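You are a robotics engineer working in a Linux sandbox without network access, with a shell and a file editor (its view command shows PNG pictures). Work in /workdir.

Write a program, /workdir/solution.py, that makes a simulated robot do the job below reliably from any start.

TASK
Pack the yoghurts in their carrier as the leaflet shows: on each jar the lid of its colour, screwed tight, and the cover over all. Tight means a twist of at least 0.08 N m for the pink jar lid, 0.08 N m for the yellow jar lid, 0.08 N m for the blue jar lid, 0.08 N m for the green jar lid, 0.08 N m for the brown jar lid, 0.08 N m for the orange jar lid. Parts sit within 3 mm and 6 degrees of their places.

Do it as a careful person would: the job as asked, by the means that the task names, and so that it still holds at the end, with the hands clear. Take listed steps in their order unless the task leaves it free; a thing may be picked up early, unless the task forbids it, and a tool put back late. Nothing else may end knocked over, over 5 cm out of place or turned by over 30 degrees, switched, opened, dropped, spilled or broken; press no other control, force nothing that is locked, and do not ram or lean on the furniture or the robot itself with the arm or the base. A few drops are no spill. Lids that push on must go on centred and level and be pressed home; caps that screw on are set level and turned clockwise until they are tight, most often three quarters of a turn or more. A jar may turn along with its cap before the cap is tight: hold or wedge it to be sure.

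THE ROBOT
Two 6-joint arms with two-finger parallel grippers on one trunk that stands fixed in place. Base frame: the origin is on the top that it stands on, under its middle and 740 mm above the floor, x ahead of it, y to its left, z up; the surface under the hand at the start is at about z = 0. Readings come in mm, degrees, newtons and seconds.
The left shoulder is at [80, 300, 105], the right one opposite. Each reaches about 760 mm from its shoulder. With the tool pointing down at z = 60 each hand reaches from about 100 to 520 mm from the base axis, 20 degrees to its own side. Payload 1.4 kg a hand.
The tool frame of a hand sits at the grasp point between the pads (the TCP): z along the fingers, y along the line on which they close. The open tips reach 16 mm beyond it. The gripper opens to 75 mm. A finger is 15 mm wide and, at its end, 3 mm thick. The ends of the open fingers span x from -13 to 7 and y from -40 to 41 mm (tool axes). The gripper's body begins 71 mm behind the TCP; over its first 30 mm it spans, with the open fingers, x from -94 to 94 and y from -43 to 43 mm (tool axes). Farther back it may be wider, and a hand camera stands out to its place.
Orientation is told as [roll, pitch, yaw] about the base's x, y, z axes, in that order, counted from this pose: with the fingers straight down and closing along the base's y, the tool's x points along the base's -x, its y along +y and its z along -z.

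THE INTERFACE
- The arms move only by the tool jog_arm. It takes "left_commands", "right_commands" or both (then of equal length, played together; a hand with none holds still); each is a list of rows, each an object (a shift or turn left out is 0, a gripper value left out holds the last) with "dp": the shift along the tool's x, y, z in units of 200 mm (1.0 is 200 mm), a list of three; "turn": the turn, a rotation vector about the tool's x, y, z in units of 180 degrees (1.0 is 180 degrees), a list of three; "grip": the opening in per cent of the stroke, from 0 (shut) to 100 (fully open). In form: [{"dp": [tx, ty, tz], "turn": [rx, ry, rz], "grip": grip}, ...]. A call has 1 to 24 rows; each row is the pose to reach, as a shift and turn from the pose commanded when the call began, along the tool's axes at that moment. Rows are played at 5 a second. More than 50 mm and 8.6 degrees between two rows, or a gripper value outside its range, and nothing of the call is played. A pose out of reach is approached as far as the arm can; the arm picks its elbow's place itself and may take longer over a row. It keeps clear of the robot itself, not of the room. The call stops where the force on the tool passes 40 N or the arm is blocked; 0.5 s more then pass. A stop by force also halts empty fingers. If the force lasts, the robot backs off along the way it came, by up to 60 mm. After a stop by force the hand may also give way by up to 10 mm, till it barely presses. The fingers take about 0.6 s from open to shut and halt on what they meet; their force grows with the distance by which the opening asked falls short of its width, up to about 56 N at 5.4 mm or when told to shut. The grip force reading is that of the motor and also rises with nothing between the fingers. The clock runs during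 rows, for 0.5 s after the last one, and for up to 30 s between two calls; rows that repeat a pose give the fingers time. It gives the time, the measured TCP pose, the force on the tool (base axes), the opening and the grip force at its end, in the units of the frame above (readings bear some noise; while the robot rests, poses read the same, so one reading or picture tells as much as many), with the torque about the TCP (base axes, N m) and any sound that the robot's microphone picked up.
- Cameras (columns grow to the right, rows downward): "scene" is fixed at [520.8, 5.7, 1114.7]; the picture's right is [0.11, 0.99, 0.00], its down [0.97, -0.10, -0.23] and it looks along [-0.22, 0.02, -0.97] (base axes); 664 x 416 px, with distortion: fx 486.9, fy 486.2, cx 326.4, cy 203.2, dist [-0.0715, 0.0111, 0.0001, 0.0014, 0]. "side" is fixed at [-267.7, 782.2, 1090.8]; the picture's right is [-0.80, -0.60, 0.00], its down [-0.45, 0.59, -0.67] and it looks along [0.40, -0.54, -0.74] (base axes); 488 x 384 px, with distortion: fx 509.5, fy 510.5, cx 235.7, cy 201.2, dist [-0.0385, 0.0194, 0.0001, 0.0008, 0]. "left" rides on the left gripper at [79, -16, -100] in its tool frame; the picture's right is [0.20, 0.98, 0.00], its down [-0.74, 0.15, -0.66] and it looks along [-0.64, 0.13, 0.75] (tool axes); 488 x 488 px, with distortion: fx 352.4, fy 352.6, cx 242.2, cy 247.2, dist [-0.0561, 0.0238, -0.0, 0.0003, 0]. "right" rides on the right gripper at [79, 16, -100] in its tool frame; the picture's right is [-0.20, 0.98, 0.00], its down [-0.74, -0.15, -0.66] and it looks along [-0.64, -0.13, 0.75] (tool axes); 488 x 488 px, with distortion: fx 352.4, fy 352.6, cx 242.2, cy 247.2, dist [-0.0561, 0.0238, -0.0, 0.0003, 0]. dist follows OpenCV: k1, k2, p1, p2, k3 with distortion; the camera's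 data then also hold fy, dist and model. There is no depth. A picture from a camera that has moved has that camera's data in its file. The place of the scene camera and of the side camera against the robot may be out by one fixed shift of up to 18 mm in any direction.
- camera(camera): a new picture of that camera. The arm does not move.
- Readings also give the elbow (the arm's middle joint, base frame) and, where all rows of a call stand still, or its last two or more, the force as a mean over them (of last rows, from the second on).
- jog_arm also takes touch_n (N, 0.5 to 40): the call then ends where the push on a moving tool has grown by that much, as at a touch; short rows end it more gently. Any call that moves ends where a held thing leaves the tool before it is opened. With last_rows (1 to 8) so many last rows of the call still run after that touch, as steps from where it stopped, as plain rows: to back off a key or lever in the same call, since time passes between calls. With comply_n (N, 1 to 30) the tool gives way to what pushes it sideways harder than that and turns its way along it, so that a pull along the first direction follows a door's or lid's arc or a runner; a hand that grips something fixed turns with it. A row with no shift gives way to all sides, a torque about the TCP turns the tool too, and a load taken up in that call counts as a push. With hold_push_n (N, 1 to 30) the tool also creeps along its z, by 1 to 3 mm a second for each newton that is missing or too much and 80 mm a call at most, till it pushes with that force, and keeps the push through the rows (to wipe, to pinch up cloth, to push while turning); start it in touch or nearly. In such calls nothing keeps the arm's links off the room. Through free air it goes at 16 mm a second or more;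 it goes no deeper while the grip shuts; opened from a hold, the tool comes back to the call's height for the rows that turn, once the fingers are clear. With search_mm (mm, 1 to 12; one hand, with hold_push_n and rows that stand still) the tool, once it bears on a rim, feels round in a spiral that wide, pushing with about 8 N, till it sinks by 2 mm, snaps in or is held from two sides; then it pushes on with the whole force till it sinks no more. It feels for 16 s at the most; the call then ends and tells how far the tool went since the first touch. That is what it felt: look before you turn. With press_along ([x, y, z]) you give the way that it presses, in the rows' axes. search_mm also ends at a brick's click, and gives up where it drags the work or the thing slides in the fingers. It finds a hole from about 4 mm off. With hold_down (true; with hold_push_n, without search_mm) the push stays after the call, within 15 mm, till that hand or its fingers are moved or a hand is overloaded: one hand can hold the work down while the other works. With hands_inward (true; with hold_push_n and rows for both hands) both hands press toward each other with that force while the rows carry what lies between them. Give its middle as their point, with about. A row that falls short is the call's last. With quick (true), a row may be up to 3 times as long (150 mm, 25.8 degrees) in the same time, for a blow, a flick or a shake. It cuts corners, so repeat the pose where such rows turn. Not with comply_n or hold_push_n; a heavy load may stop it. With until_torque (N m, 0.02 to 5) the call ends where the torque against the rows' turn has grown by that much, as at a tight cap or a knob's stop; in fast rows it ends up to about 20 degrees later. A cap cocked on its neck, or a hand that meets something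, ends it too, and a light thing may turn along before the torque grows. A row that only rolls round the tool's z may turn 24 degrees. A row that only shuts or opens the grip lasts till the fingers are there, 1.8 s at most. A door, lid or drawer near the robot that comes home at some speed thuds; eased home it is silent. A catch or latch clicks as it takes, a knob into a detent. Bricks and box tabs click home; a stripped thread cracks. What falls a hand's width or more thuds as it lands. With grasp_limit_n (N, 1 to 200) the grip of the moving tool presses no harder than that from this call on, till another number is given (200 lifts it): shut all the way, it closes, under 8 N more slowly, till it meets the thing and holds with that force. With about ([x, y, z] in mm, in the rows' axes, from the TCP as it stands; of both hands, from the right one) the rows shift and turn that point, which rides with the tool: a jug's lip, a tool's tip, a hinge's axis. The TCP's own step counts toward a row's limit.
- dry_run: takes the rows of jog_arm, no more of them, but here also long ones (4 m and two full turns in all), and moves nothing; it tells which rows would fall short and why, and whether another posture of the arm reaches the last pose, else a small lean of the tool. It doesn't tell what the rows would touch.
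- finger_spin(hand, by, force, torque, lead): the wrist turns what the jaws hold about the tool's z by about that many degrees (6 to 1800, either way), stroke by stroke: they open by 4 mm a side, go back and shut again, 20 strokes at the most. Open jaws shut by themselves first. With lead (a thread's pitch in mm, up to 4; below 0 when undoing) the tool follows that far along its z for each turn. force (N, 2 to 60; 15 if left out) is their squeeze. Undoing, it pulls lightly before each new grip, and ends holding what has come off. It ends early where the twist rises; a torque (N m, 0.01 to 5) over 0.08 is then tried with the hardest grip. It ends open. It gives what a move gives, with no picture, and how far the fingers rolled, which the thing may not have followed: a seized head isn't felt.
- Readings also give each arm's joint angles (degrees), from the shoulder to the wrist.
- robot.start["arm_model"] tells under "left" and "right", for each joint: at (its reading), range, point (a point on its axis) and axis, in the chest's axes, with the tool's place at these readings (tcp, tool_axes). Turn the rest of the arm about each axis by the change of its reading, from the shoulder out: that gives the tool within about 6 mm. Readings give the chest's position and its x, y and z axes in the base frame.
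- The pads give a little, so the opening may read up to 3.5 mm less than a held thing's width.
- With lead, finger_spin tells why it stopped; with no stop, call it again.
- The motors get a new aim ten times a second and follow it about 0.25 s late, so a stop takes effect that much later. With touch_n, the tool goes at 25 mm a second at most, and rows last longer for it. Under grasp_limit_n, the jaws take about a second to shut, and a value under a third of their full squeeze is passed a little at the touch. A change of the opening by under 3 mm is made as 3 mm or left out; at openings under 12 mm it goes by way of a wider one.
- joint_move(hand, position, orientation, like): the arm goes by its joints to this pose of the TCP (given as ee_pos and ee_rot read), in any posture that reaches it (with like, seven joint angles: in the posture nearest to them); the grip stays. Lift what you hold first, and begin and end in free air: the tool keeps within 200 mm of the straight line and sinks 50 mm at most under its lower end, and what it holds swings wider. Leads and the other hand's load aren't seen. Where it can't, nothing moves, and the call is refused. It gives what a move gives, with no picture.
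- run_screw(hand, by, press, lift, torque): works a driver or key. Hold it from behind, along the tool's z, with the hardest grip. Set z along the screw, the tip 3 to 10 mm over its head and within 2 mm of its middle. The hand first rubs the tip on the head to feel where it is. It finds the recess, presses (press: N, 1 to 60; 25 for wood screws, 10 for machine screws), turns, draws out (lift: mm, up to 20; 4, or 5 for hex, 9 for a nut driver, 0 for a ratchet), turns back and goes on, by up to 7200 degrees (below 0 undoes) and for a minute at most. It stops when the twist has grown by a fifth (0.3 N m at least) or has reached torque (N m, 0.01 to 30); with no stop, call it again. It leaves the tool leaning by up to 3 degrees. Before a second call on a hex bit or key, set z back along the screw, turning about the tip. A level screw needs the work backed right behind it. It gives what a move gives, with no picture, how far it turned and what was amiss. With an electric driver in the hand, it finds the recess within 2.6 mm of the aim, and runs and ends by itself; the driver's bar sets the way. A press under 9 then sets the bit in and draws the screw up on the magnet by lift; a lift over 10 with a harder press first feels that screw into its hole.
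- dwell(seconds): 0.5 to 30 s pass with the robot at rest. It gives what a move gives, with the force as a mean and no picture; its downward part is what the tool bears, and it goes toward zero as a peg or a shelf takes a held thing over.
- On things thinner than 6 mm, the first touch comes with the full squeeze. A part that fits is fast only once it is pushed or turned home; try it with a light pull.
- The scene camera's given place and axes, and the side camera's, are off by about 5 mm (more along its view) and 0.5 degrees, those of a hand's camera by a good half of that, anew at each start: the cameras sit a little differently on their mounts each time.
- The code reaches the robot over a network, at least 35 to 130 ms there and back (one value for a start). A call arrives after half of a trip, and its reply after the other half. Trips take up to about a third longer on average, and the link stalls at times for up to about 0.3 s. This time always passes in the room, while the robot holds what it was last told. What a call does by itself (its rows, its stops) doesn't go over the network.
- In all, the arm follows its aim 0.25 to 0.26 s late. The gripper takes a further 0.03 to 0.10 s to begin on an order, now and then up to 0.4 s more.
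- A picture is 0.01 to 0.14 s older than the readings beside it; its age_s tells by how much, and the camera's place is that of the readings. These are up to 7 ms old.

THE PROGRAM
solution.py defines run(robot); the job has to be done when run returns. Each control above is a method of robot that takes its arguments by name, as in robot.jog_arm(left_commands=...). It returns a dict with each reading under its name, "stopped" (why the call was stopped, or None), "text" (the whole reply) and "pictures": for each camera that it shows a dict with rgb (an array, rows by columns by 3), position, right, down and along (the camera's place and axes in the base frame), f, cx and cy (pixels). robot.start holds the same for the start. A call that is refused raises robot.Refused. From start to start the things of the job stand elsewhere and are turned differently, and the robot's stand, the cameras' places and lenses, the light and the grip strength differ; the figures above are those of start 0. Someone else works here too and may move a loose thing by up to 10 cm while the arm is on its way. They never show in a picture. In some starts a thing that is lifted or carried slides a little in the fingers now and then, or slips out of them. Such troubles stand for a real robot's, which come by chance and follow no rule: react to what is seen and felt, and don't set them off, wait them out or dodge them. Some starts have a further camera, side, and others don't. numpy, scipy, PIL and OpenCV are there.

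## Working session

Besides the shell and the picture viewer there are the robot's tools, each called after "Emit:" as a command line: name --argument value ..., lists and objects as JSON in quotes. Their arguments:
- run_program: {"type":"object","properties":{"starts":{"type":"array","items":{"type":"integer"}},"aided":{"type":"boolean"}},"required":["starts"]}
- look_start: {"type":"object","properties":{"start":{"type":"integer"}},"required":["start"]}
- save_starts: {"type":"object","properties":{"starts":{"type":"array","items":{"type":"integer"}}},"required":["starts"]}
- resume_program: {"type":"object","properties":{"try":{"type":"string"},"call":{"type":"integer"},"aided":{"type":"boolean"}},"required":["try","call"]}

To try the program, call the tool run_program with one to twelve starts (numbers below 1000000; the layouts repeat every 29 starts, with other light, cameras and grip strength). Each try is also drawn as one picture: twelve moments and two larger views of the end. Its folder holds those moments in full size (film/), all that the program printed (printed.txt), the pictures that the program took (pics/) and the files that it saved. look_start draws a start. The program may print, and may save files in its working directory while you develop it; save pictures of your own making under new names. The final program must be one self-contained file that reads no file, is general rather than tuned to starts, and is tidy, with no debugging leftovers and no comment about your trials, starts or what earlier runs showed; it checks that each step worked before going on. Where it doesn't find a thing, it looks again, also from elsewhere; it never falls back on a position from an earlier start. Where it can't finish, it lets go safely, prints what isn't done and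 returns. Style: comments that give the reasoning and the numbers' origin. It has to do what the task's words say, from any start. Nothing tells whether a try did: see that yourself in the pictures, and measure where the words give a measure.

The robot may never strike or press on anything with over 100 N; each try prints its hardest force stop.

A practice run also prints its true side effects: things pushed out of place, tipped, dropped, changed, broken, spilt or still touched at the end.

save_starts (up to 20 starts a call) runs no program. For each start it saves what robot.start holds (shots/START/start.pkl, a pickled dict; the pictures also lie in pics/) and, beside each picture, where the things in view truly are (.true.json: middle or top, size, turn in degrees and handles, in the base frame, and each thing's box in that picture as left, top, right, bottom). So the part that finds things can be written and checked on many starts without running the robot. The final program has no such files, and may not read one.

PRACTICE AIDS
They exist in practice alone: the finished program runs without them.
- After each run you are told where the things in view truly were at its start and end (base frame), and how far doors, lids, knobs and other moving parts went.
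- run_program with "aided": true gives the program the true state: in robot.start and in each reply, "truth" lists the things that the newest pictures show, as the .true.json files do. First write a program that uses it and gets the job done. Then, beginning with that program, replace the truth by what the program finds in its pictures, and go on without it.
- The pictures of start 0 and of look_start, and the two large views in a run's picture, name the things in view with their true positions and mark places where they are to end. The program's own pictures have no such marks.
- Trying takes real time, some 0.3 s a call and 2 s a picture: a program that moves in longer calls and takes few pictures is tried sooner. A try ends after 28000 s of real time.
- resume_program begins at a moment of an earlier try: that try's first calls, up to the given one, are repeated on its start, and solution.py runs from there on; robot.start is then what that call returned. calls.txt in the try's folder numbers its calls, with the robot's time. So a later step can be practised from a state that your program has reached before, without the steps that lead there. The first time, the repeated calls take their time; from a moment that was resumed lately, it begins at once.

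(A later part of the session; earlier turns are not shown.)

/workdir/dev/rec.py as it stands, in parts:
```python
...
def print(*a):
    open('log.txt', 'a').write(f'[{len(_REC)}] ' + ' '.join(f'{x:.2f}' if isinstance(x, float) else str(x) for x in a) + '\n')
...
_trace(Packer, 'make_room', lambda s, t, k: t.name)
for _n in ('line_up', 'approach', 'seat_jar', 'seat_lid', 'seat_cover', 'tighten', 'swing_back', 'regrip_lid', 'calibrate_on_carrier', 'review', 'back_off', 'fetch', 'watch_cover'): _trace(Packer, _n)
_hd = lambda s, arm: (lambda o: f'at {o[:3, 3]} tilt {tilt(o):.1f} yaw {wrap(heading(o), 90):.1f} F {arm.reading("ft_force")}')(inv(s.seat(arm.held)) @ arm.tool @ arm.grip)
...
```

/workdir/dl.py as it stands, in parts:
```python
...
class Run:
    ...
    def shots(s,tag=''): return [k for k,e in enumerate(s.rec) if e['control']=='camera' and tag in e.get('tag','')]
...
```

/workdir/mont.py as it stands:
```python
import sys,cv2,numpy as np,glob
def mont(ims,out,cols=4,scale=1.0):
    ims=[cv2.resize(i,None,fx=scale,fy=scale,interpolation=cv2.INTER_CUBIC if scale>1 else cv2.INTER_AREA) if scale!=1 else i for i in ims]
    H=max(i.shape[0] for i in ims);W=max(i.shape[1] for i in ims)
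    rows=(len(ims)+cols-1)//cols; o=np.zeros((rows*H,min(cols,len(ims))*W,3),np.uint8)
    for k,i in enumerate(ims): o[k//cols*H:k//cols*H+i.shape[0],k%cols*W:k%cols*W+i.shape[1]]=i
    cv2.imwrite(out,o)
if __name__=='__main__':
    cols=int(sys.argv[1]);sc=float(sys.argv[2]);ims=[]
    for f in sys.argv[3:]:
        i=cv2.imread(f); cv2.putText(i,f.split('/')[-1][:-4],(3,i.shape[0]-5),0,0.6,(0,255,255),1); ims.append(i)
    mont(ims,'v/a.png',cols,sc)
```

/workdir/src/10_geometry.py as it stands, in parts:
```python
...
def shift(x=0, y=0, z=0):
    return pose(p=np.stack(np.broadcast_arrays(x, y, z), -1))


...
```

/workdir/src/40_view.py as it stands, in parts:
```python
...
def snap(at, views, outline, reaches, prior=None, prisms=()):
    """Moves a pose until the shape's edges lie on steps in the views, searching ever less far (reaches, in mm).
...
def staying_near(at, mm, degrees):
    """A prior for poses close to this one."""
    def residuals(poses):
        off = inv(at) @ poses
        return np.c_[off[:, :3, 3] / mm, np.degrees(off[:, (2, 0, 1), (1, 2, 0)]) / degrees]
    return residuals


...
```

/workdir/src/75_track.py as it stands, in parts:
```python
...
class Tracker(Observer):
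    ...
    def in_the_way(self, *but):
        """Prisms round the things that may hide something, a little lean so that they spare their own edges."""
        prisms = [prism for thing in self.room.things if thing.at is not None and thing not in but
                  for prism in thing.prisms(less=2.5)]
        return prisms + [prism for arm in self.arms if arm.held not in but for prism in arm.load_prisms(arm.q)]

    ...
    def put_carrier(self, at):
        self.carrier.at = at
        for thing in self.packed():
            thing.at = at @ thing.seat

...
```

```bash
cd /workdir; cat src/40_view.py
```

```text
# ---------------------------------------------------------------- pictures

def told_eye(side):
    """The told pose of a hand camera in the tool frame (x right, y down, z along its view)."""
    return twist((78.6, -16.2, -99., -34.33, -27.98, 74.72) if side > 0 else (78.6, 16.3, -99.4, -29.49, -36.2, 96.87))


def sample(image, pixels):
    flat = np.clip(pixels.reshape(-1, 2), -1, 4000).astype(np.float32)
    count = len(flat)
    flat = np.resize(flat, (count // 1000 + 1, 1000, 2))        # remap takes no very long rows
    values = cv2.remap(image, flat, None, cv2.INTER_LINEAR, borderMode=cv2.BORDER_REPLICATE)
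    return values.reshape((-1,) + image.shape[2:])[:count].reshape(pixels.shape[:-1] + image.shape[2:])


# Measured tints. Each spreads along a line, from its glossy to its shaded look.
TINTS = {'pink': ((.45, .22), (.68, .3)), 'yellow': ((.06, -.6), (.2, -1.5)), 'blue': ((-.16, .42), (-.47, .7)),
         'green': ((-.4, -.5), (-.7, -.72)), 'brown': ((.3, -.13), (.44, -.38)), 'orange': ((.42, -.55), (.66, -1.15)),
         'sheen': ((.33, -.17), (.45, -.5)), 'grey to wood': ((-.15, .18), (.21, -.3)),
         'berry yoghurts': ((-.01, .28), (.19, .08)), 'green and yellow yoghurt': ((-.05, -.23), (.06, -.3)),
         'chocolate yoghurt': ((.15, -.1), (.24, -.22))}


def off_line(tints, start, end):
    x, y, (dx, dy) = tints[..., 0] - start[0], tints[..., 1] - start[1], (end[0] - start[0], end[1] - start[1])
    along = np.clip((x * dx + y * dy) / (dx * dx + dy * dy), 0, 1)
    return np.hypot(x - along * dx, y - along * dy)


class View:
    """One picture of a hand camera."""

    recent = collections.OrderedDict()          # images made from pictures; keeping all would fill the memory

    def __init__(self, arm, picture, blockers=()):
        self.arm, self.opening = arm, arm.width
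        self.blockers = list(blockers)          # prisms round the parts of the robot that hide things from it
        self.rgb = picture['rgb']
        self.focal = np.array([picture['f'], picture.get('fy', picture['f'])])
        self.centre = np.array([picture['cx'], picture['cy']])
        self.distortion = np.asarray(picture.get('dist', np.zeros(5)), float)
        told = pose(np.c_[picture['right'], picture['down'], picture['along']], picture['position'])
        self.q_read = inverse(arm.told_base, told @ inv(told_eye(arm.side)))
        self.update()

    def update(self):
        """Works out what depends on the arm's calibration."""
        self.eye = twist(self.arm.mount) @ told_eye(self.arm.side)
        self.tool = self.arm.forward(self.q_read + self.arm.offsets)
        self.at = self.tool @ self.eye
        self.stamp, self.colours = object(), None

    def pixels(self, points):
        """Where points given in the camera's frame show in the picture."""
        xy = points[..., :2] / np.maximum(points[..., 2:], 1)
        x, y = xy[..., 0], xy[..., 1]
        k1, k2, p1, p2 = self.distortion[:4]
        r2 = np.minimum(x * x + y * y, 2)       # beyond the picture's corners the polynomial means nothing
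        k = 1 + k1 * r2 + k2 * r2 * r2
        bent = np.stack([x * k + 2 * p1 * x * y + p2 * (r2 + 2 * x * x),
                         y * k + p1 * (r2 + 2 * y * y) + 2 * p2 * x * y], -1)
        return np.where(points[..., 2:] > 1, bent * self.focal + self.centre, -1000.)

    def project(self, points):
        return self.pixels((points - self.at[:3, 3]) @ self.at[:3, :3])

    def rays(self, pixels):
        K = np.array([[self.focal[0], 0, self.centre[0]], [0, self.focal[1], self.centre[1]], [0, 0, 1]])
        xy = cv2.undistortPoints(np.reshape(pixels, (-1, 1, 2)).astype(float), K, self.distortion)[:, 0]
        return np.c_[xy, np.ones(len(xy))] @ self.at[:3, :3].T

    def on_level(self, pixels, z):
        """The points at height z that show at these pixels."""
        rays = self.rays(pixels)
        return self.at[:3, 3] + rays * ((z - self.at[2, 3]) / np.minimum(rays[:, 2], -1e-3))[:, None]

    def cached(self, key, make):
        key = self.stamp, key
        View.recent[key] = image = View.recent.pop(key) if key in View.recent else make()
        if len(View.recent) > 45:
            View.recent.popitem(last=False)
        return image

    def hand_mask(self):
        """1 where the picture shows the room, 0 on the fingers, their rail and the picture's rim."""
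        mask = np.zeros(self.rgb.shape[:2], np.uint8)
        mask[2:-2, 2:-2] = 1
        parts = [np.array([(x, sign * (self.opening / 2 + y), z) for z, least, thickness in pair
                           for x in (least, FINGER_EDGE) for y in (0, thickness)])
                 for sign in (-1, 1) for pair in zip(FINGER[:-1], FINGER[1:])]
        parts.append(np.array(combinations((-94, 9), (-62, 62), (-70, -100))).T)
        for corners in parts:
            seen = self.pixels(carry(inv(self.eye), corners))
            hull = cv2.convexHull(np.round(seen).astype(np.int32))
            cv2.fillConvexPoly(mask, hull, 0)
            cv2.polylines(mask, [hull], True, 0, 5 if self.arm.mount.any() else 24)
        return mask.astype(np.float32)

    @property
    def free(self):
        return self.cached('free', self.hand_mask)

    @property
    def smooth(self):
        return self.cached('smooth', lambda: cv2.GaussianBlur(self.rgb.astype(np.float32), (0, 0), .7))

    @property
    def lightness(self):
        """High on white things only, whatever the exposure: the log of the weakest colour."""
        return self.cached('lightness', lambda: np.log(self.smooth.min(2) + 20))

    @property
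    def tint(self):
        """The logs of red and of blue over green: zero on white, and much the same in light and shade."""
        def make():
            logs = np.log(self.smooth + 4) - self.arm.white
            return (logs[..., ::2] - logs[..., 1:2]).astype(np.float32)
        return self.cached('tint', make)

    @property
    def blueness(self):
        return self.cached('blueness', lambda: self.tint[..., 1] - self.tint[..., 0])

    def sort_colours(self):
        away = {key: off_line(self.tint, *ends) for key, ends in TINTS.items()}
        # Orange under a sheen has the tint of brown, but brown is darker than most of a picture.
        bright = np.log((self.smooth[..., 0] + 4) / np.float32(np.percentile(self.smooth[::4, ::4, 0] + 4, 75)))
        away['brown'] += .6 * np.maximum(bright + .2, 0)
        away['orange'] = np.minimum(away['orange'], away.pop('sheen') + .6 * np.maximum(-bright, 0))
        first = second = np.full_like(bright, np.inf)
        for values in away.values():
            first, second = np.minimum(first, values), np.minimum(second, np.maximum(first, values))
        for key in POCKETS:
            other = np.where(away[key] > first, first, second)
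            yield key, (255 * np.clip(1.8 * other / (other + away[key] + .01) - .45, 0, 1)).astype(np.uint8)

    def colour(self, name):
        """1 where the picture has the colour of this lid and label, falling to 0 toward any other known tint."""
        self.colours = self.colours or dict(self.sort_colours())
        return self.cached(name, lambda: self.colours[name] / np.float32(255))


def sweet_poses(arm, target, distances):
    """Tool poses from which the camera sees the target in the part of its picture that the fingers leave free."""
    target = np.asarray(target, float)
    outward = target - arm.base
    bearing, slant, spin, distance = combinations(np.arange(-180, 180, 20), (0, 12, 24, 36, 48, 60),
                                                  np.arange(-180, 180, 30), distances)
    ray = rot(2, np.degrees(np.arctan2(outward[1], outward[0])) + bearing) @ rot(1, -slant)
    R = ray @ rot(2, spin) @ DOWN @ rot(1, 21)  # that part lies 21 degrees off the tool's z
    camera = target + distance[:, None] * ray[..., 2]
    return pose(R, camera - R @ told_eye(arm.side)[:3, 3])


# ---------------------------------------------------------------- fitting a shape's edges to pictures

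class Edges:
    """Points on edges of a shape, in its own frame, with each edge's direction and a way toward the side on which
    the image is high. A step of less than `least` in the image counts as no edge.

    With `sharp`, any change of colour in the picture counts as a step as long as the image is high beside it."""

    def __init__(self, points, along, inward, image, least, weight=1., sharp=False):
        self.points, self.along, self.inward = points, along, inward
        self.image, self.least, self.weight, self.sharp = image, least, weight, sharp


def hidden(view, points, prisms):
    """Which points lie behind one of the prisms. Each line of sight is probed where it passes the prism."""
    way, length = unit(view.at[:3, 3] - points), norm(view.at[:3, 3] - points)
    result = np.zeros(len(points), bool)
    for prism in [*prisms, *view.blockers]:
        offset, size = prism.at[:3, 3] - points, norm(prism.half)
        along = (offset * way).sum(1)
        near = np.flatnonzero((norm(offset - along[:, None] * way) < size) & (along > -size) & ~result)
        if len(near):
            steps = np.clip(along[near, None] + np.linspace(-size, size, 19), 4, length[near, None])
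            result[near] = (prism.distance(points[near, None] + way[near, None] * steps[..., None]) < 1.5).any(1)
    return result


def seek_edges(view, at, edges, reach, prisms):
    """Looks across each edge for the steepest step within reach (pixels).

    Gives the points that can be seen, the pixels of their steps, the normals there, and which have a step."""
    points = carry(at, edges.points)
    pixels = view.project(points)
    along = unit(view.project(points + edges.along @ at[:3, :3].T) - pixels)
    normals = along[:, ::-1] * [1, -1]
    inward = view.project(points + edges.inward @ at[:3, :3].T) - pixels
    normals *= np.where((inward * normals).sum(1) < 0, -1, 1)[:, None]
    pitch = max(.5, reach / 8)
    offsets = np.arange(-round(reach / pitch) - 3, round(reach / pitch) + 4) * pitch
    across = pixels[:, None] + offsets[:, None] * normals[:, None]
    free = sample(view.free, across) > .99
    seen = free[:, abs(offsets) < 2.1].all(1) & ~hidden(view, points, prisms)
    profile = sample(edges.image, across)
    steps = profile[:, 4:] - profile[:, :-4]
    if edges.sharp:
        rgb = sample(view.smooth, across)
        inner = sample(edges.image, across[:, 4:] + normals[:, None])
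        steps = inner * norm(rgb[:, 4:] - rgb[:, :-4]) / (rgb.mean((1, 2)) + 20)[:, None]
    steps *= free[:, 4:] & free[:, :-4]
    offsets = offsets[2:-2]
    k = 1 + (steps * (1 - .4 * (offsets / reach) ** 2))[:, 1:-1].argmax(1)          # prefer the nearer of two steps
    before, peak, after = (steps[np.arange(len(k)), k + d] for d in (-1, 0, 1))
    offset = offsets[k] + pitch * np.clip(.5 * (before - after) / np.minimum(before - 2 * peak + after, -1e-6), -1, 1)
    return edges.points[seen], (pixels + offset[:, None] * normals)[seen], normals[seen], (peak > edges.least)[seen]


NUDGES = np.array([twist(x) for x in np.r_[np.zeros((1, 6)), .1 * np.eye(6)]])


def snap(at, views, outline, reaches, prior=None, prisms=()):
    """Moves a pose until the shape's edges lie on steps in the views, searching ever less far (reaches, in mm).

    outline(at, view) lists the shape's Edges; prior(poses) gives further residuals, in standard deviations. The
    last view is trusted; calibration leaves each of the others about 2 mm off against it.
    Returns the pose, and for each view how many edge points lie on a step and how many can be seen."""
    shifts = np.zeros((len(views), 3))
    stiffness = np.r_[[.004] * 6, [1 / 2 ** 2] * (shifts.size - 3), [1e6] * 3]
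    for reach in reaches:
        found = []
        for k, view in enumerate(views):
            own = at @ shift(*shifts[k])
            far = max(reach * view.focal[0] / max(norm(at[:3, 3] - view.at[:3, 3]), 60), 2)         # in pixels
            found += [(k, far, edges.weight, *seek_edges(view, own, edges, far, prisms))
                      for edges in outline(own, view) if len(edges.points)]
        for _ in range(3):
            near = at @ NUDGES
            parts = [] if prior is None else [(len(views) - 1, prior(near))]
            for k, far, weight, points, steps, normals, good in found:
                pixels = views[k].project(carry(near, points[good] + shifts[k]))
                miss = ((pixels - steps[good]) * normals[good]).sum(-1)
                # Errors along an edge are alike, so a point is trusted to 1.5 pixels only; far ones are outliers.
                parts.append((k, miss * weight / 1.5 / np.sqrt(1 + (miss[0] / (.25 * far)) ** 2)))
            curvature, gradient = np.diag(stiffness), stiffness * np.r_[np.zeros(6), shifts.ravel()]
            for k, rows in parts:
                slopes = np.zeros((len(stiffness), rows.shape[1]))
                slopes[:6] = (rows[1:] - rows[0]) / .1
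                slopes[6 + 3 * k:9 + 3 * k] = slopes[:3]
                curvature += slopes @ slopes.T
                gradient += slopes @ rows[0]
            step = -np.linalg.solve(curvature, gradient)
            at, shifts = at @ twist(step[:6]), shifts + step[6:].reshape(-1, 3)
    support = np.zeros((len(views), 2))
    for k, far, weight, points, steps, normals, good in found:
        miss = ((views[k].project(carry(at, points + shifts[k])) - steps) * normals).sum(-1)
        support[k] += weight * np.array([(good & (abs(miss) < .6 * far)).sum(), len(points)])
    return at, support


def staying_near(at, mm, degrees):
    """A prior for poses close to this one."""
    def residuals(poses):
        off = inv(at) @ poses
        return np.c_[off[:, :3, 3] / mm, np.degrees(off[:, (2, 0, 1), (1, 2, 0)]) / degrees]
    return residuals


def rectangle(half_x, half_y, z, spacing, middle=(0, 0)):
    """Points along a level rectangle's sides, with the outward normals there."""
    points, normals = [], []
    for normal in np.array([(1, 0), (-1, 0), (0, 1), (0, -1)]):
        half = abs(normal[::-1]) @ (half_x, half_y)
        for t in np.linspace(5 - half, half - 5, max(int(2 * half / spacing), 2)):
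            points.append((*(middle + normal * (half_x, half_y) + t * abs(normal[::-1])), z))
            normals.append((*normal, 0.))
    return np.array(points), np.array(normals)


UP = np.array([0., 0., 1.])
```

View /workdir/m215.png

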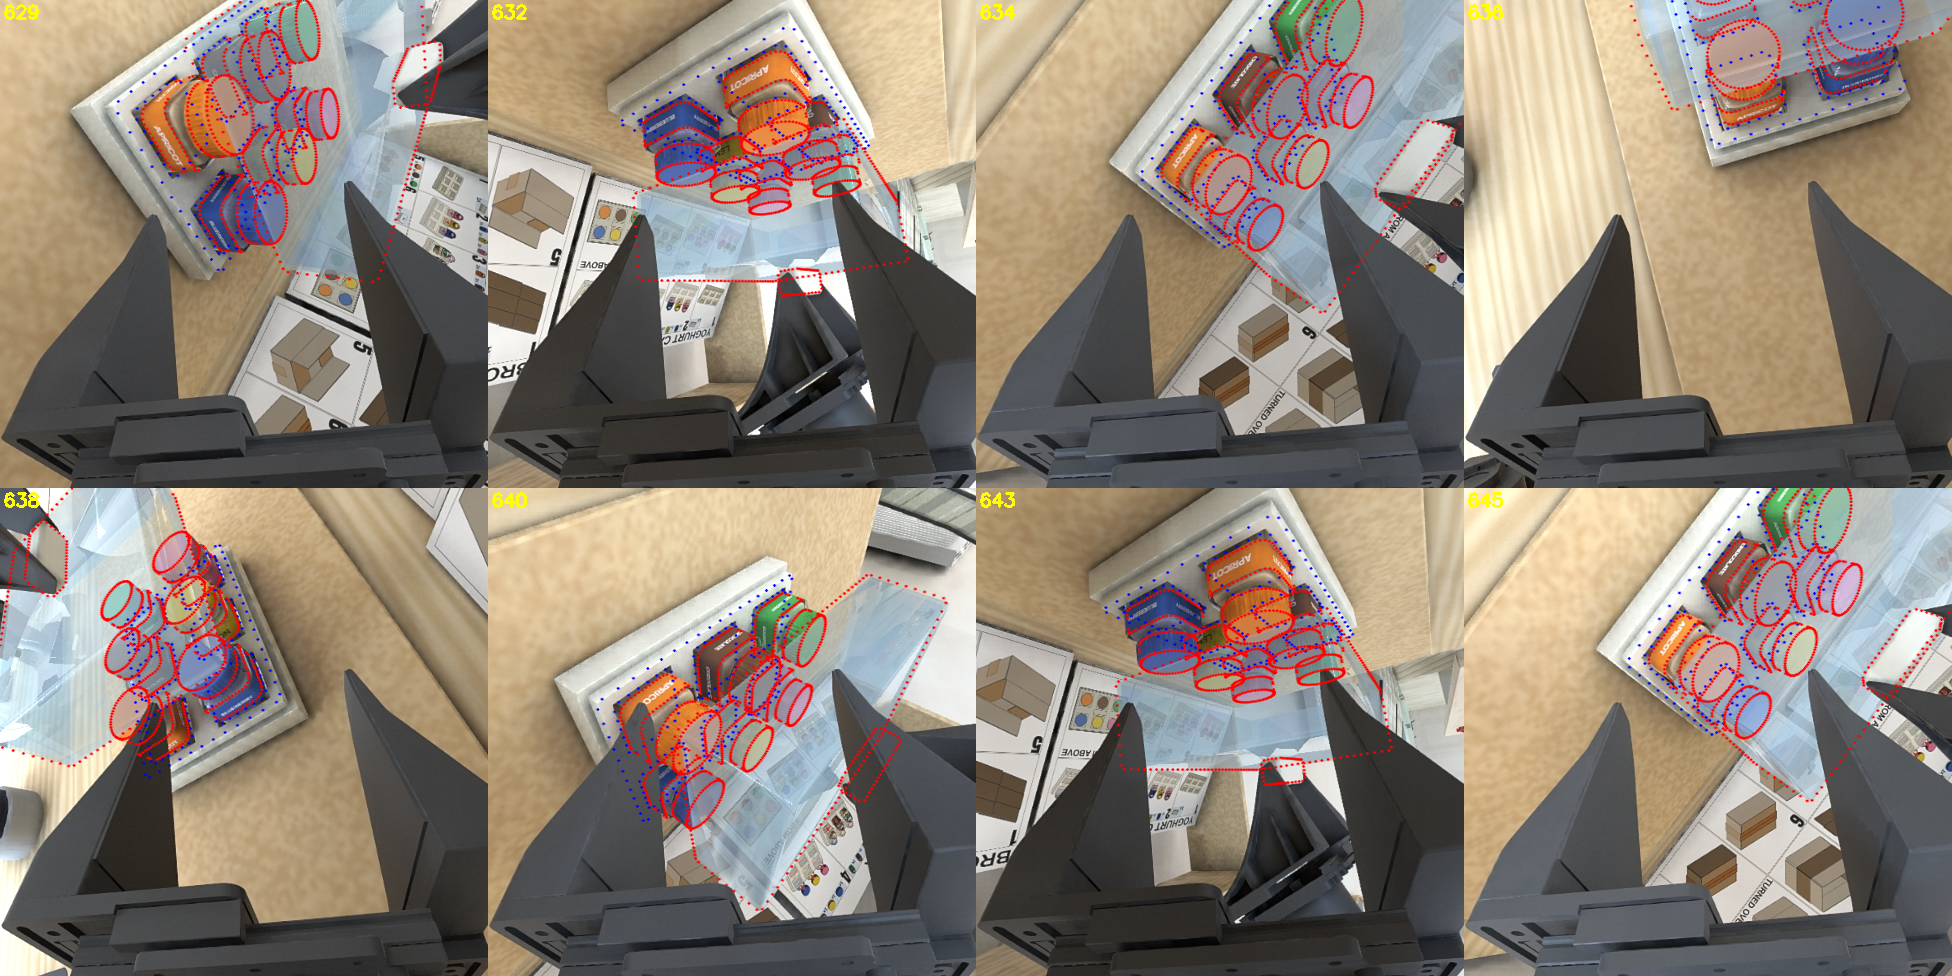

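```bash
cd /workdir; cat > b2.py <<'E'
from dl import *
import sys
for name in sys.argv[1:]:
    r=Run(name)
    ks=[k for k in r.shots() if any(t in r.rec[k]['tag'] for t in ('watch_cover',)) or (name.endswith('28') and 627<k<646)]
    for k in ks:
        p=r.at(k); v=p.view; arm=v.arm
        out=[]
        for pr in (p.in_the_way(p.carrier,p.cover),p.in_the_way(p.carrier)):
          for off in ((0,0),(12,0),(0,12),(40,30)):
            L=arm.landmark@shift(*off); p.put_carrier(L)
            pr2=p.in_the_way(p.carrier,p.cover) if len(out)<4 else p.in_the_way(p.carrier)
            at,s=snap(L,[v],p.laden_outline,(7,5,3,2,2),staying_near(L,1.5,.5),pr2)
            out.append('%3.0f/%3.0f'%tuple(s[0]))
        print(name,k,arm.name,*out[:4],'|',*out[4:])
E
python3 b2.py 016_start28 016_start4 016_start14 016_start15 016_start19 016_start25; cat src/50_pots.py | head -130
```

```text
016_start28 629 right 137/407  67/408  49/418  22/444 | 103/133  47/140  45/141  15/219
016_start28 632 right 199/390 121/389  69/392  52/419 | 145/189  66/196  52/179  31/238
016_start28 634 right 115/414  49/435  48/436  18/425 |  99/122  44/162  42/109  19/145
016_start28 636 right  76/189  50/218  40/180  12/240 |  59/ 92  38/124  32/ 88   8/136
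016_start28 638 right 125/401  73/404  53/403  46/380 | 116/176  64/174  52/193  43/234
016_start28 640 right 148/372  66/358  43/352  29/303 | 120/158  52/162  30/119  19/ 94
016_start28 643 right 202/388 114/391  68/391  54/418 | 148/192  71/198  55/181  33/241
016_start28 645 right 108/409  47/437  45/430  16/428 |  93/119  42/158  38/105  16/146
016_start4 771 right 145/401  65/392  60/414  13/406 |  96/123  34/136  48/130  12/188
016_start4 778 right 104/324  32/302  29/322  12/284 |  73/ 97  21/ 85  24/ 98  10/113
016_start4 785 right 141/402  56/394  62/416  22/418 |  95/121  31/138  46/130  20/196
016_start4 790 right 122/401  66/394  51/414  20/420 |  91/109  52/113  38/104  18/153
016_start4 792 right  57/346  34/345  16/348   6/385 |   0/  0   1/ 14   0/  1   3/110
016_start4 796 right  56/399  33/390  19/412   7/411 |   1/  8   3/101   4/ 10   3/128
016_start14 566 right 120/388  55/375  41/398  26/389 |  89/116  32/121  37/118  24/181
016_start14 577 right 114/387  52/378  35/396  22/384 |  83/105  32/115  34/108  17/171
016_start14 588 right 115/384  47/374  36/395  18/388 |  85/105  30/113  35/108  18/173
016_start14 592 right  82/385  36/378  31/397  22/384 |  61/ 94  18/ 93  28/ 90  16/138
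016_start14 594 right  34/328  25/334  10/327   6/357 |   0/  0   5/  6   0/  0   4/ 94
016_start14 598 right  34/384  25/375   8/394   5/385 |   2/  6   4/ 40   2/  8   5/112
016_start15 819 right  99/376  44/374  42/385  14/393 |  63/ 76  22/ 84  34/ 80  11/142
016_start15 830 right 132/406  62/405  54/421  22/437 |  86/124  39/126  44/125  16/195
016_start15 842 right 100/377  42/375  36/385  12/394 |  62/ 77  20/ 90  29/ 86  11/149
016_start15 847 right  90/380  42/376  36/383  12/395 |  61/ 67  28/ 80  29/ 60  10/119
016_start15 849 right  44/298  27/304   9/298  11/334 |   0/  0   4/  5   1/  1   2/ 80
016_start15 853 right  32/362  23/362  18/364   5/396 |   1/  5   4/ 44   4/  7   1/104
016_start19 665 right 130/388  53/376  48/398  22/396 |  94/110  32/119  38/113  19/185
016_start19 676 right 132/389  54/378  47/399  22/394 |  96/113  32/120  37/114  18/189
016_start19 687 right 123/388  53/374  45/397  20/396 |  92/110  32/118  35/112  18/182
016_start19 692 right 106/385  44/376  40/395  16/391 |  74/ 86  36/ 98  29/ 86  14/134
016_start19 694 right  40/309  27/307  16/312   4/333 |   0/  0   4/  6   0/  1   3/ 89
016_start19 698 right  43/372  28/365  15/386   5/391 |   3/  6   4/ 42   4/  8   2/114
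016_start25 732 right  84/323  32/307  30/311   8/252 |  58/ 86  26/ 80  22/ 75   9/ 79
016_start25 743 right 119/394  46/395  57/408  24/402 |  75/ 94  29/114  38/112  23/170
016_start25 754 right  81/343  40/338  31/334   8/270 |  50/ 84  31/102  32/ 84  10/ 92
016_start25 759 right  77/345  42/338  31/334   3/269 |  49/ 78  28/ 92  28/ 73   4/ 67
016_start25 763 right  26/273  21/276   8/264   1/238 |   1/  1   4/ 24   0/  0   0/ 32
016_start25 766 right  27/272  24/274   5/263   5/238 |   4/  5   4/ 38   2/  3   0/ 37
016_start25 772 right  98/337  48/339  42/336   9/274 |  65/100  38/112  34/ 92   8/ 96
016_start25 777 right  85/345  49/338  32/334   7/272 |  51/ 80  33/104  26/ 82   3/ 84
016_start25 781 right  25/266  18/272   8/265   4/238 |   1/  6   5/ 34   0/  4   0/ 39
016_start25 785 right  28/329  20/326  11/342   0/271 |   1/ 54   5/ 85   0/ 48   0/ 94
016_start25 804 right  68/374  45/371  24/360  10/360 |  33/ 48  22/ 74  20/ 53   3/ 81
016_start25 810 right  68/376  42/366  23/372   8/354 |  29/ 53  21/ 76  20/ 54   4/ 75
016_start25 814 right  62/376  48/366  22/369  10/356 |  34/ 44  22/ 74  18/ 51   6/ 81
016_start25 818 right  27/304  25/320   8/307  13/317 |   0/  0  10/ 24   0/  0   4/ 82
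016_start25 821 right  24/302  29/318   6/300  12/321 |   3/  6  17/ 40   3/  5   4/ 90
016_start25 827 right  57/373  44/373  23/362  10/354 |  30/ 52  20/ 78  21/ 55   3/ 82
016_start25 832 right  68/375  47/368  21/360   8/355 |  30/ 57  22/ 81  18/ 52   4/ 74
016_start25 836 right  58/372  40/367  25/360   6/356 |  23/ 53  21/ 76  19/ 53   2/ 78
016_start25 838 right  21/321  26/329   8/323   8/322 |   0/  0  13/ 18   0/  0   3/ 78
016_start25 842 right  22/360  29/364  11/362  14/355 |   7/ 53  14/ 82   8/ 52   7/141
016_start25 858 right  66/374  53/372  24/360   8/348 |  28/ 56  28/ 76  19/ 52   6/ 81
016_start25 864 right  64/372  42/366  24/367  10/354 |  24/ 46  18/ 67  20/ 49   4/ 76
016_start25 868 right  28/301  33/319  11/305  14/324 |   0/  0  15/ 30   0/  0   4/ 88
016_start25 872 right  35/364  33/363  11/358  14/360 |   7/ 90  14/117   8/ 87   9/182
016_start25 887 right 115/407  58/421  32/415  23/425 |  74/104  36/128  20/115  14/181
016_start25 893 right 115/408  52/422  46/415  14/422 |  83/103  44/136  38/ 93  20/160
016_start25 897 right 116/407  52/420  56/415  18/420 |  80/ 97  41/132  38/ 89  18/154
016_start25 899 right  63/340  33/355  27/340   5/378 |   0/  0   4/ 40   0/  0   1/111
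016_start25 903 right  62/396  38/413  27/406   6/426 |   9/ 12   9/ 68   9/ 13   0/128


# ---------------------------------------------------------------- seeing lids and jars
# A lid is seen by its colour. The glass of a jar hardly shows, so a jar is seen by its label band. Both are a loop
# round their z axis, the lid's closed by two faces.

BAND_Z = 5.2                                    # the band's middle lies this far above the jar's


def matt(cosine):
    """1 where a lid's flat face shows its colour, 0 where it is seen at such a slant that it only gleams."""
    return np.clip((abs(cosine) - .25) / .15, 0, 1)


class Loop:
    def __init__(self, half, corner, half_height, closed):
        self.half_height = half_height
        flat, arc = 2 * (half - corner), np.pi / 2 * corner
        quarter, gone = combinations(range(4), (np.arange(14) + .5) / 14 * (flat + arc))
        self.normals = rot(2, 90 * quarter + np.degrees(np.maximum(gone - flat, 0) / corner))[..., 0]
        sides = rot(2, 90 * quarter)
        self.ring = flat / 2 * sides[..., 0] + (np.minimum(gone, flat) - flat / 2)[:, None] * sides[..., 1]
        self.ring += corner * self.normals
        # The skin: points, and their normals made as long as the area that each stands for. The rows miss the text.
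        area = (flat + arc) / 7 * half_height / 2
        skin = [(self.ring[k % 2::2] + z * half_height * UP, area * self.normals[k % 2::2])
                for k, z in enumerate((-.8, -.4, .4, .8))]
        for end in (UP, -UP) if closed else ():
            skin.append((half * sunflower(50) + half_height * end, np.tile(np.pi * half ** 2 / 50 * end, (50, 1))))
        self.points, self.areas = (np.concatenate(part) for part in zip(*skin))

    def overlap(self, poses, view, colour):
        """For each pose the area (mm2) that would show in the view, and how much of that has the colour."""
        way = unit(carry(inv(poses), view.at[None, :3, 3]) - self.points)
        pixels = view.project(carry(poses, self.points))
        shown = np.maximum((way * self.areas).sum(-1), 0) * sample(view.free, pixels)
        shown *= np.where(self.areas[:, 2] == 0, 1, matt(way[..., 2]))
        return shown.sum(-1), (shown * sample(view.colour(colour), pixels)).sum(-1)

    def rim(self, end, at, view, least):
        """The part of the upper (end 1) or lower rim where the side faces the camera."""
        ring = self.ring + end * self.half_height * UP
        keep = facing(at, view, ring, self.normals) > least
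        return ring[keep], np.cross(self.normals[keep], UP), np.tile(-end * UP, (keep.sum(), 1))

    def flanks(self, at, view):
        """The two lines at which the side turns away from the camera."""
        side = facing(at, view, self.ring, self.normals)
        k = np.flatnonzero((side > 0) != (np.roll(side, 1) > 0))
        k = np.repeat(k - (abs(side[k - 1]) < abs(side[k])), 4)
        heights = np.resize([-.75, -.45, .45, .75], len(k)) * self.half_height
        return self.ring[k] + np.outer(heights, UP), np.tile(UP, (len(k), 1)), -self.normals[k]


def sunflower(count):
    """Points spread evenly over the unit disc."""
    k = np.arange(count) + .5
    return rot(2, 137.5 * k)[..., 0] * np.sqrt(k / count)[:, None]


LID, BAND = Loop(23.7, 23.7, 7.7, True), Loop(25., 10., 10.4, False)      # as fitted to pictures
LOOPS = {'lid': LID, 'jar': BAND}
SIDES = {'lid': Loop(23.7, 23.7, 7.7, False), 'jar': BAND}                 # a held lid's face only gleams


def loop_outline(kind, colour, held=False):
    def band(at, view):
        return [Edges(*part, view.colour(colour), .06, sharp=True)
                for part in (BAND.rim(1, at, view, .2), BAND.rim(-1, at, view, .2), BAND.flanks(at, view))]

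    def lid(at, view):
        """The ribbed side mirrors what is round it, so it is the flat face that counts most."""
        cosine = facing(at, view, np.zeros(3), UP)[0]
        end, image = np.copysign(1, cosine), view.colour(colour)
        ring = LID.ring + end * LID.half_height * UP
        far = facing(at, view, ring, LID.normals) <= .1
        far_rim = ring[far], np.cross(LID.normals[far], UP), -LID.normals[far]
        edges = [Edges(*far_rim, image if matt(cosine) > .7 and not held else view.free, .06, sharp=True)]
        return edges + [Edges(*part, image, .06, weight, sharp=True) for part, weight in
                        ((LID.rim(end, at, view, .1), 1), (LID.rim(-end, at, view, .1), .5), (LID.flanks(at, view), .5))]

    return lid if kind == 'lid' else band


def colour_round(places, view, colour):
    """The area (mm2) of this colour that shows within 42 mm of each place, and the share of that disc in sight."""
    way = unit(places - view.at[:3, 3])
    across = unit(np.cross(way, view.at[:3, 0]))
    disc = 42 * sunflower(160)
    pixels = view.project(places[:, None] + disc[:, :1] * across[:, None] + disc[:, 1:2] * np.cross(way, across)[:, None])
    free = sample(view.free, pixels)
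    return np.pi * 42 ** 2 * (free * sample(view.colour(colour), pixels)).mean(1), free.mean(1)


def patches(view, colour):
    """The rays through the middles of the patches of a colour that are large enough for a lid or a band."""
    mask = cv2.morphologyEx((view.colour(colour) * view.free > .5).astype(np.uint8), cv2.MORPH_OPEN, np.ones((3, 3)))
    _, _, stats, middles = cv2.connectedComponentsWithStats(mask)
    if len(middles) < 2:
        return np.zeros((0, 3))
    distance = norm(view.on_level(middles[1:], 30) - view.at[:3, 3])
    large = (stats[1:, cv2.CC_STAT_AREA] * (distance / view.focal[0]) ** 2 > 130) & (distance < 650)
    return unit(view.rays(middles[1:]))[large]


def sharpness(view, places):
    return np.minimum(1, 300 / norm(places - view.at[:3, 3])) ** 2


def colour_places(views, colour, room, known):
    """Yields places on the table where the views show this colour, the most agreed on first.

    Each patch is put at the height at which most other views have a patch too. That weeds out the leaflets'
    pictures. Patches in line with a yielded place, or with one of the known things (which may grow), are spent."""
    found = [(k, ray) for k, view in enumerate(views) for ray in patches(view, colour) if ray[2] < -.2]
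    if not found:
        return
    owner, rays = (np.array(part) for part in zip(*found))
    eyes, z = np.array([views[k].at[:3, 3] for k in owner]), np.arange(10., 200, 10)
    places = eyes[:, None] + rays[:, None] * ((z - eyes[:, 2:]) / rays[:, 2:])[..., None]
    votes = np.tile(-abs(z - 35) / 400, (len(rays), 1))
    for k, view in enumerate(views):
        off_ray = norm(np.cross(places[:, :, None] - view.at[:3, 3], rays[owner == k])).min(-1, initial=1e3)
        hit = np.exp(-.5 * (off_ray / 14) ** 2)
        votes += sharpness(view, places[:, 3:4]) * (hit - .3 * (1 - hit) * sample(view.free, view.project(places)))
    places, votes = places[np.arange(len(rays)), votes.argmax(1)], votes.max(1)
    votes[~room.on_table(places) | (places[:, 2] > 115)] = 0
    for _ in range(5):
        for thing in known():
            votes[norm(np.cross(thing.at[:3, 3] - eyes, rays)) < 38] = 0
```

```bash
cd /workdir; for s in 25 4 14; do echo "--- $s"; awk '/==== cover/{f=1} f{print}' runs/016_start$s/log.txt | cut -c1-210; done
```

```text
--- 25
[718] pack ==== cover real 2139 cpu 120 mem 299
[722] locate -> 1 views cover [449. 308.  51.] tilt 0 err [ 1.  2. -5.] truetilt 0
[722] take left pitch -30 h 44 askew 0
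[730] take -> w 59.7 pitch -30 h 44 grip [18.3  0.  40.6] cover [439. 306.  89.] tilt 3 err [-1.  0. -6.] truetilt 3
[733] the carrier is not where it was
[744] the carrier is not where it was
[755] look_at_work -> off seat [ -7.7 -17.7  73.3] tilt 2.4 yaw 0.4 grip [21.9  5.4 36. ] pitch -30 h 42 | true off seat [  4.2 -17.7  73. ] yaw -1 tilt 1
[760] look_at_work -> off seat [-2.   0.7 64.5] tilt 1.4 yaw 0.2 grip [22.6  7.2 38.9] pitch -30 h 45 | true off seat [11.   0.8 67. ] yaw -1 tilt 1
[761] sink -> at [-0.9  1.1  7.1] tilt 1.3 yaw -0.1 F [0.4, -0.8, 2.0]
[763] feel_round -> at [-2.5  6.2  7.4] tilt 2.1 yaw 0.3 F [-0.8, 1.8, -1.7]
[764] look_at_work -> off seat [-4.4  7.1  1.5] tilt 1.1 yaw -0.5 grip [25.   9.1 44.4] pitch -31 h 51 | true off seat [ 8.6  5.6 10. ] yaw -1 tilt 0
[766] feel_round -> at [-4.4  7.   1.1] tilt 1.2 yaw -0.4 F [-0.1, 0.2, 1.0]
[767] look_at_work -> off seat [-4.4  7.5  1. ] tilt 0.9 yaw -0.4 grip [24.5  9.1 44.7] pitch -32 h 51 | true off seat [ 8.6  5.6 10. ] yaw -1 tilt 0
[767] the cover is not down on the carrier
[773] look_at_work -> off seat [ -4.6 -11.2  78.8] tilt 1.9 yaw -0.3 grip [22.3  7.6 38.1] pitch -32 h 44 | true off seat [  7.9 -12.5  80. ] yaw -1 tilt 2
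[778] look_at_work -> off seat [ 1.   0.4 69.8] tilt 0.3 yaw -0.0 grip [22.9  6.6 38. ] pitch -32 h 44 | true off seat [13.1 -1.1 72. ] yaw -1 tilt 0
[779] sink -> at [-3.5  3.8  5.4] tilt 1.9 yaw 0.2 F [1.5, -0.7, 1.2]
[781] feel_round -> at [-3.5  4.7  5.2] tilt 2.5 yaw 0.1 F [0.8, -1.8, 0.4]
[782] look_at_work -> off seat [-6.1  2.5 -1.9] tilt 2.4 yaw -0.2 grip [28.8  9.1 42.6] pitch -34 h 52 | true off seat [6.9 1.5 7. ] yaw -1 tilt 1
[786] the cover did not stay down
[792] locate -> 2 views cover [413.  34.  84.] tilt 3 err [ 2. -1. -3.] truetilt 3
[792] take left pitch 30 h 42 askew 0
[802] take -> w 17.8 pitch 30 h 44 grip [-17.   0.  41.] cover [408.  39. 121.] tilt 4 err [-0. -1. -3.] truetilt 5
[805] look_at_work -> off seat [-8.9 -9.6 62.5] tilt 2.8 yaw 0.2 grip [-24.1   1.   43.5] pitch 31 h 50 | true off seat [  0.8 -11.   70. ] yaw 0 tilt 3
[811] look_at_work -> off seat [-0.7  0.3 71.7] tilt 2.1 yaw 0.3 grip [-22.8  -0.4  40.8] pitch 30 h 47 | true off seat [ 8.2 -2.4 76. ] yaw 0 tilt 0
[815] look_at_work -> off seat [-1.   1.7 68.2] tilt 0.6 yaw 0.2 grip [-23.3  -1.2  40.4] pitch 31 h 47 | true off seat [ 8.1 -1.4 72. ] yaw 0 tilt 2
[816] sink -> at [1.  3.7 4.4] tilt 1.7 yaw -0.2 F [0.4, 0.7, 0.8]
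[818] feel_round -> at [-0.3  3.7  2.4] tilt 1.2 yaw -0.1 F [-2.4, 0.9, -1.9]
[819] look_at_work -> off seat [-3.   4.2  1.1] tilt 2.6 yaw -0.3 grip [-26.3  -1.8  40.1] pitch 33 h 48 | true off seat [6.9 1.5 7. ] yaw -1 tilt 3
[821] feel_round -> at [-2.5  4.4  0.6] tilt 2.5 yaw -0.2 F [-3.7, 0.9, -2.5]
[822] look_at_work -> off seat [-7.4  2.8 -2.9] tilt 2.7 yaw -0.2 grip [-32.2  -0.2  40.6] pitch 34 h 52 | true off seat [7.9 1.6 6. ] yaw -1 tilt 2
[822] the cover is not down on the carrier
[828] look_at_work -> off seat [-2.  -7.5 63.7] tilt 2.7 yaw -0.0 grip [-32.5  -0.1  46.4] pitch 35 h 57 | true off seat [ 9.7 -9.3 71. ] yaw 0 tilt 3
[833] look_at_work -> off seat [ 0.7 -0.1 75. ] tilt 2.0 yaw 0.1 grip [-29.8  -0.8  43.6] pitch 34 h 53 | true off seat [10.2 -2.3 79. ] yaw -1 tilt 0
[837] look_at_work -> off seat [ 1.  -1.6 69.4] tilt 0.4 yaw -0.5 grip [-28.9  -1.2  44.2] pitch 34 h 53 | true off seat [10.3 -4.3 74. ] yaw -1 tilt 2
[838] sink -> at [0.  5.2 3.9] tilt 1.9 yaw -0.2 F [5.7, -1.7, 2.3]
[839] look_at_work -> off seat [-2.9  3.8 -1.2] tilt 1.6 yaw -0.6 grip [-34.2   0.1  46.7] pitch 36 h 58 | true off seat [8.8 2.6 8. ] yaw -1 tilt 1
[843] the cover did not stay down
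[846] locate -> 1 views cover [411.  36.  84.] tilt 2 err [-0.  3. -3.] truetilt 3
[846] take left pitch 30 h 42 askew 0
[856] take -> w 17.8 pitch 30 h 43 grip [-15.5   0.   41. ] cover [408.  35. 120.] tilt 4 err [-1. -2. -2.] truetilt 5
[859] look_at_work -> off seat [-11.7  -8.   60.8] tilt 3.1 yaw -0.1 grip [-24.4   0.8  43.6] pitch 31 h 50 | true off seat [ -1.3 -10.1  68. ] yaw 0 tilt 3
[865] look_at_work -> off seat [ 0.7  2.5 70.5] tilt 1.7 yaw 0.3 grip [-23.6  -1.6  40.4] pitch 31 h 47 | true off seat [10.  -0.3 75. ] yaw 0 tilt 1
[866] sink -> at [1.3 3.6 4.2] tilt 1.5 yaw -0.1 F [1.6, -0.7, 0.8]
[868] feel_round -> at [-0.6  3.9  1.3] tilt 1.4 yaw 0.4 F [3.4, -1.7, -0.1]
[869] look_at_work -> off seat [-5.2  2.4 -3.6] tilt 2.4 yaw -0.0 grip [-30.1  -0.1  42.3] pitch 34 h 52 | true off seat [8.  0.6 5. ] yaw 0 tilt 3
[873] the cover did not stay down
[876] locate -> 1 views cover [411.  43.  84.] tilt 2 err [ 0.  9. -3.] truetilt 3
[876] take left pitch -30 h 44 askew 0
[885] take -> w 59.7 pitch -30 h 43 grip [18.6  0.  38.8] cover [410.  38. 126.] tilt 4 err [ 3.  1. -1.] truetilt 4
[888] look_at_work -> off seat [-2.8 -9.2 70.3] tilt 1.2 yaw 0.2 grip [20.5  1.4 40.5] pitch -29 h 45 | true off seat [  5.  -13.7  73. ] yaw -1 tilt 0
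[894] look_at_work -> off seat [ 2.4 -2.4 70.4] tilt 2.4 yaw -0.6 grip [22.1 -1.3 38.7] pitch -32 h 44 | true off seat [ 7.3 -4.5 72. ] yaw -1 tilt 1
[898] look_at_work -> off seat [ 0.8  0.1 67.6] tilt 1.2 yaw -0.2 grip [22.  -1.5 37.3] pitch -31 h 43 | true off seat [ 5.1 -1.6 68. ] yaw 0 tilt 2
[899] sink -> at [-2.4  0.6  0.3] tilt 0.6 yaw 0.0 F [-1.7, 0.1, -2.1]
[900] look_at_work -> off seat [-4.7  1.   0.1] tilt 0.2 yaw 0.3 grip [21.7  0.8 37.6] pitch -31 h 43 | true off seat [ 1.1 -0.9  1. ] yaw 0 tilt 1
[904] pack -> True true off seat [1.  0.1 0. ] yaw 0 tilt 0
[906] All is packed.
[906] END real 2850 cpu 223
--- 4
[757] pack ==== cover real 2260 cpu 133 mem 305
[761] locate -> 1 views cover [460. 289.  54.] tilt 1 err [-1. -1. -2.] truetilt 0
[761] take left pitch -30 h 44 askew 0
[769] take -> w 17.9 pitch -30 h 44 grip [18.   0.  40.6] cover [452. 289.  88.] tilt 3 err [ 0. -1. -5.] truetilt 3
[772] the carrier is not where it was
[779] the carrier is not where it was
[786] look_at_work -> off seat [-9.6 -8.7 75.1] tilt 1.8 yaw 0.6 grip [18.8  0.3 37.9] pitch -31 h 42 | true off seat [-10.  -9.  76.] yaw 0 tilt 1
[791] look_at_work -> off seat [-1.4 -0.6 67.6] tilt 0.4 yaw 0.4 grip [19.9  0.5 37.7] pitch -31 h 43 | true off seat [-0. -2. 69.] yaw 0 tilt 1
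[792] sink -> at [ 0.5 -0.5 -1.4] tilt 0.2 yaw 0.3 F [1.2, -0.1, -1.0]
[793] look_at_work -> off seat [-2.8  0.4 -3.9] tilt 1.0 yaw -0.2 grip [24.   1.4 38.1] pitch -31 h 45 | true off seat [ 1. -1.  0.] yaw 0 tilt 0
[797] pack -> True true off seat [ 1. -1.  0.] yaw 0 tilt 0
[799] All is packed.
[799] END real 2357 cpu 144
--- 14
[552] pack ==== cover real 1792 cpu 89 mem 307
[556] locate -> 1 views cover [418. 396.  53.] tilt 1 err [-4.  0. -3.] truetilt 0
[556] take left pitch -30 h 44 askew 0
[564] take -> w 17.8 pitch -30 h 45 grip [18.4  0.  41.5] cover [413. 393.  91.] tilt 3 err [-2. -1. -5.] truetilt 2
[567] the carrier is not where it was
[578] the carrier is not where it was
[589] look_at_work -> off seat [-10.9 -10.4  74.4] tilt 1.7 yaw 0.5 grip [17.9 -1.4 38.6] pitch -30 h 42 | true off seat [ -8.8 -11.2  76. ] yaw 0 tilt 2
[593] look_at_work -> off seat [ 0.7 -0.4 69.4] tilt 0.5 yaw -0.4 grip [16.7 -1.7 38.7] pitch -30 h 42 | true off seat [ 2. -1. 71.] yaw -1 tilt 0
[594] sink -> at [ 0.3  0.7 -1.1] tilt 0.3 yaw 0.3 F [0.8, -0.4, -1.1]
[595] look_at_work -> off seat [-2.7  1.3 -2.9] tilt 0.5 yaw -0.2 grip [20.1 -1.1 38.6] pitch -30 h 44 | true off seat [1. 0. 0.] yaw 0 tilt 0
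[599] pack -> True true off seat [1. 0. 0.] yaw 0 tilt 0
[601] All is packed.
[601] END real 2042 cpu 149
```

```bash
cd /workdir; for s in 4 14 15 19 25 28; do echo "--- $s"; grep -v "stroke\|look_at_work\|sink ->\|locate ->\|take \|^   \|pack \|survey" runs/016_start$s/log.txt | cut -c1-150 | grep -v "^  \|Traceback" | awk '/END|cover|carrier/{next} {print}' ; done
```

```text
--- 4
[97] the pink jar sticks in its pocket
[129] set_down [ 265.  -217.5   37. ] tilt 90
[154] !! stopped stopped in row 4 (right hand): the held thing left the tool; the commanded pose is now the measured one
[154] the right arm was stopped: stopped in row 4 (right hand): the held thing left the tool; the commanded pose is now the measured one
[253] the brown jar is not where it was
[257] find ['brown jar']
[303] track_held -> worth 0.03
[303] set_down [ 315.  -192.5   37. ] tilt 90
[305] track_held -> worth 0.03
[367] feel_round -> at [0.9 2.4 9.1] tilt 1.3 yaw -29.9 F [-1.9, -0.4, 3.0]
[367] the pink lid stands on the rim
[379] feel_round -> at [-0.9  1.1  8.4] tilt 1.3 yaw 15.0 F [1.0, -2.2, 4.1]
[379] the pink lid stands on the rim
[381] set_down [252.5 307.5  20. ] tilt 0
[470] feel_round -> at [-0.8 -0.4  5.6] tilt 0.9 yaw -14.8 F [0.1, -0.7, 1.6]
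[494] make_room blue lid
[518] set_down [ 427.5 -142.5   20. ] tilt 0
[555] track_held -> worth 0.37
[555] set_down [ 215. -205.   20.] tilt 0
[555] the right arm has no free way
[556] set_down [ 215. -205.   20.] tilt 0
[556] the right arm has no free way
[557] set_down [ 265. -180.   20.] tilt 0
[559] track_held -> worth 0.36
[620] set_down [215.  182.5  20. ] tilt 0
[799] All is packed.
--- 14
[125] the yellow jar is not seen in its pocket
[172] set_down [ 365. -230.   37.] tilt 90
[323] the yellow lid is not where it was
[525] track_held -> worth 0.42
[601] All is packed.
--- 15
[92] track_held -> worth 0.61
[92] set_down [290.  257.5  49.5] tilt 180
[132] set_down [265.  220.   49.5] tilt 180
[156] set_down [252.5 332.5  49.5] tilt 180
[181] set_down [252.5 332.5  49.5] tilt 180
[198] the pink jar is not where it was
[210] the pink jar is not where it was
[230] track_held -> worth 0.03
[230] set_down [ 290. -255.   37.] tilt 90
[233] track_held -> worth 0.03
[257] set_down [ 290. -255.   37.] tilt 90
[311] set_down [ 290. -255.   37.] tilt 90
[411] the brown jar is not where it was
[423] the brown jar is not where it was
[444] track_held -> worth 0.03
[444] set_down [252.5 357.5  49.5] tilt 0
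[446] track_held -> worth 0.03
[496] set_down [ 490.  -242.5   37. ] tilt 90
[543] the left hand met something on its way
[740] track_held -> worth 0.63
[856] All is packed.
--- 19
[98] set_down [252.5 370.   37. ] tilt 90
[99] !! stopped stopped in row 7 (left hand): the held thing left the tool; the commanded pose is now the measured one
[99] the left arm was stopped: stopped in row 7 (left hand): the held thing left the tool; the commanded pose is now the measured one
[101] set_down [252.5 370.   37. ] tilt 90
[103] the pink jar is not in the hand
[110] find ['pink jar']
[137] set_down [252.5 370.   37. ] tilt 90
[193] set_down [ 290. -205.   37.] tilt 90
[230] feel_round -> at [ 0.9  0.2 20.6] tilt 0.5 yaw -0.2 F [0.2, 0.4, -1.5]
[582] track_held -> worth 0.65
[671] the right arm has no free way
[682] the right arm has no free way
[701] All is packed.
--- 25
[103] set_down [252.5  20.   37. ] tilt 90
[116] find ['orange jar']
[137] set_down [252.5  20.   37. ] tilt 90
[220] set_down [ 427.5 -292.5   37. ] tilt 90
[263] the way to the green jar is not free
[271] the way to the green jar is not free
[285] set_down [ 415. -180.   37.] tilt 90
[389] set_down [165.   57.5   8. ] tilt 0
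[397] the right arm has no free way
[397] the right arm has no free way
[397] the right arm has no free way
[397] the right arm has no free way
[452] the right arm has no free way
[605] there is no room to turn the green lid
[763] feel_round -> at [-2.5  6.2  7.4] tilt 2.1 yaw 0.3 F [-0.8, 1.8, -1.7]
[766] feel_round -> at [-4.4  7.   1.1] tilt 1.2 yaw -0.4 F [-0.1, 0.2, 1.0]
[781] feel_round -> at [-3.5  4.7  5.2] tilt 2.5 yaw 0.1 F [0.8, -1.8, 0.4]
[818] feel_round -> at [-0.3  3.7  2.4] tilt 1.2 yaw -0.1 F [-2.4, 0.9, -1.9]
[821] feel_round -> at [-2.5  4.4  0.6] tilt 2.5 yaw -0.2 F [-3.7, 0.9, -2.5]
[868] feel_round -> at [-0.6  3.9  1.3] tilt 1.4 yaw 0.4 F [3.4, -1.7, -0.1]
[906] All is packed.
--- 28
[162] feel_round -> at [ 0.7 -0.6 17.2] tilt 0.4 yaw 0.1 F [0.6, 0.9, -1.7]
[222] feel_round -> at [ 0.9  0.4 19.2] tilt 0.3 yaw 0.1 F [-0.7, 1.0, -2.5]
[243] track_held -> worth 0.50
[243] set_down [252.5 270.   37. ] tilt 90
[278] the orange jar sticks in its pocket
[316] feel_round -> at [-0.1  1.1  6.8] tilt 0.9 yaw 0.1 F [-1.7, 0.0, 2.0]
[359] feel_round -> at [ 0.6 -1.3  7.3] tilt 0.3 yaw 29.8 F [-0.7, 0.5, 2.5]
[401] track_held -> worth 0.62
[411] feel_round -> at [ 0.3 -0.4  7.9] tilt 1.0 yaw -14.9 F [3.3, -4.0, 3.8]
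[411] the blue lid stands on the rim
[434] jog_arm was refused: row 1 steps farther than a row can; nothing moved
[559] track_held -> worth 0.54
[559] set_down [ 240. -205.   20.] tilt 0
[562] track_held -> worth 0.34
SystemExit: practice limit
```

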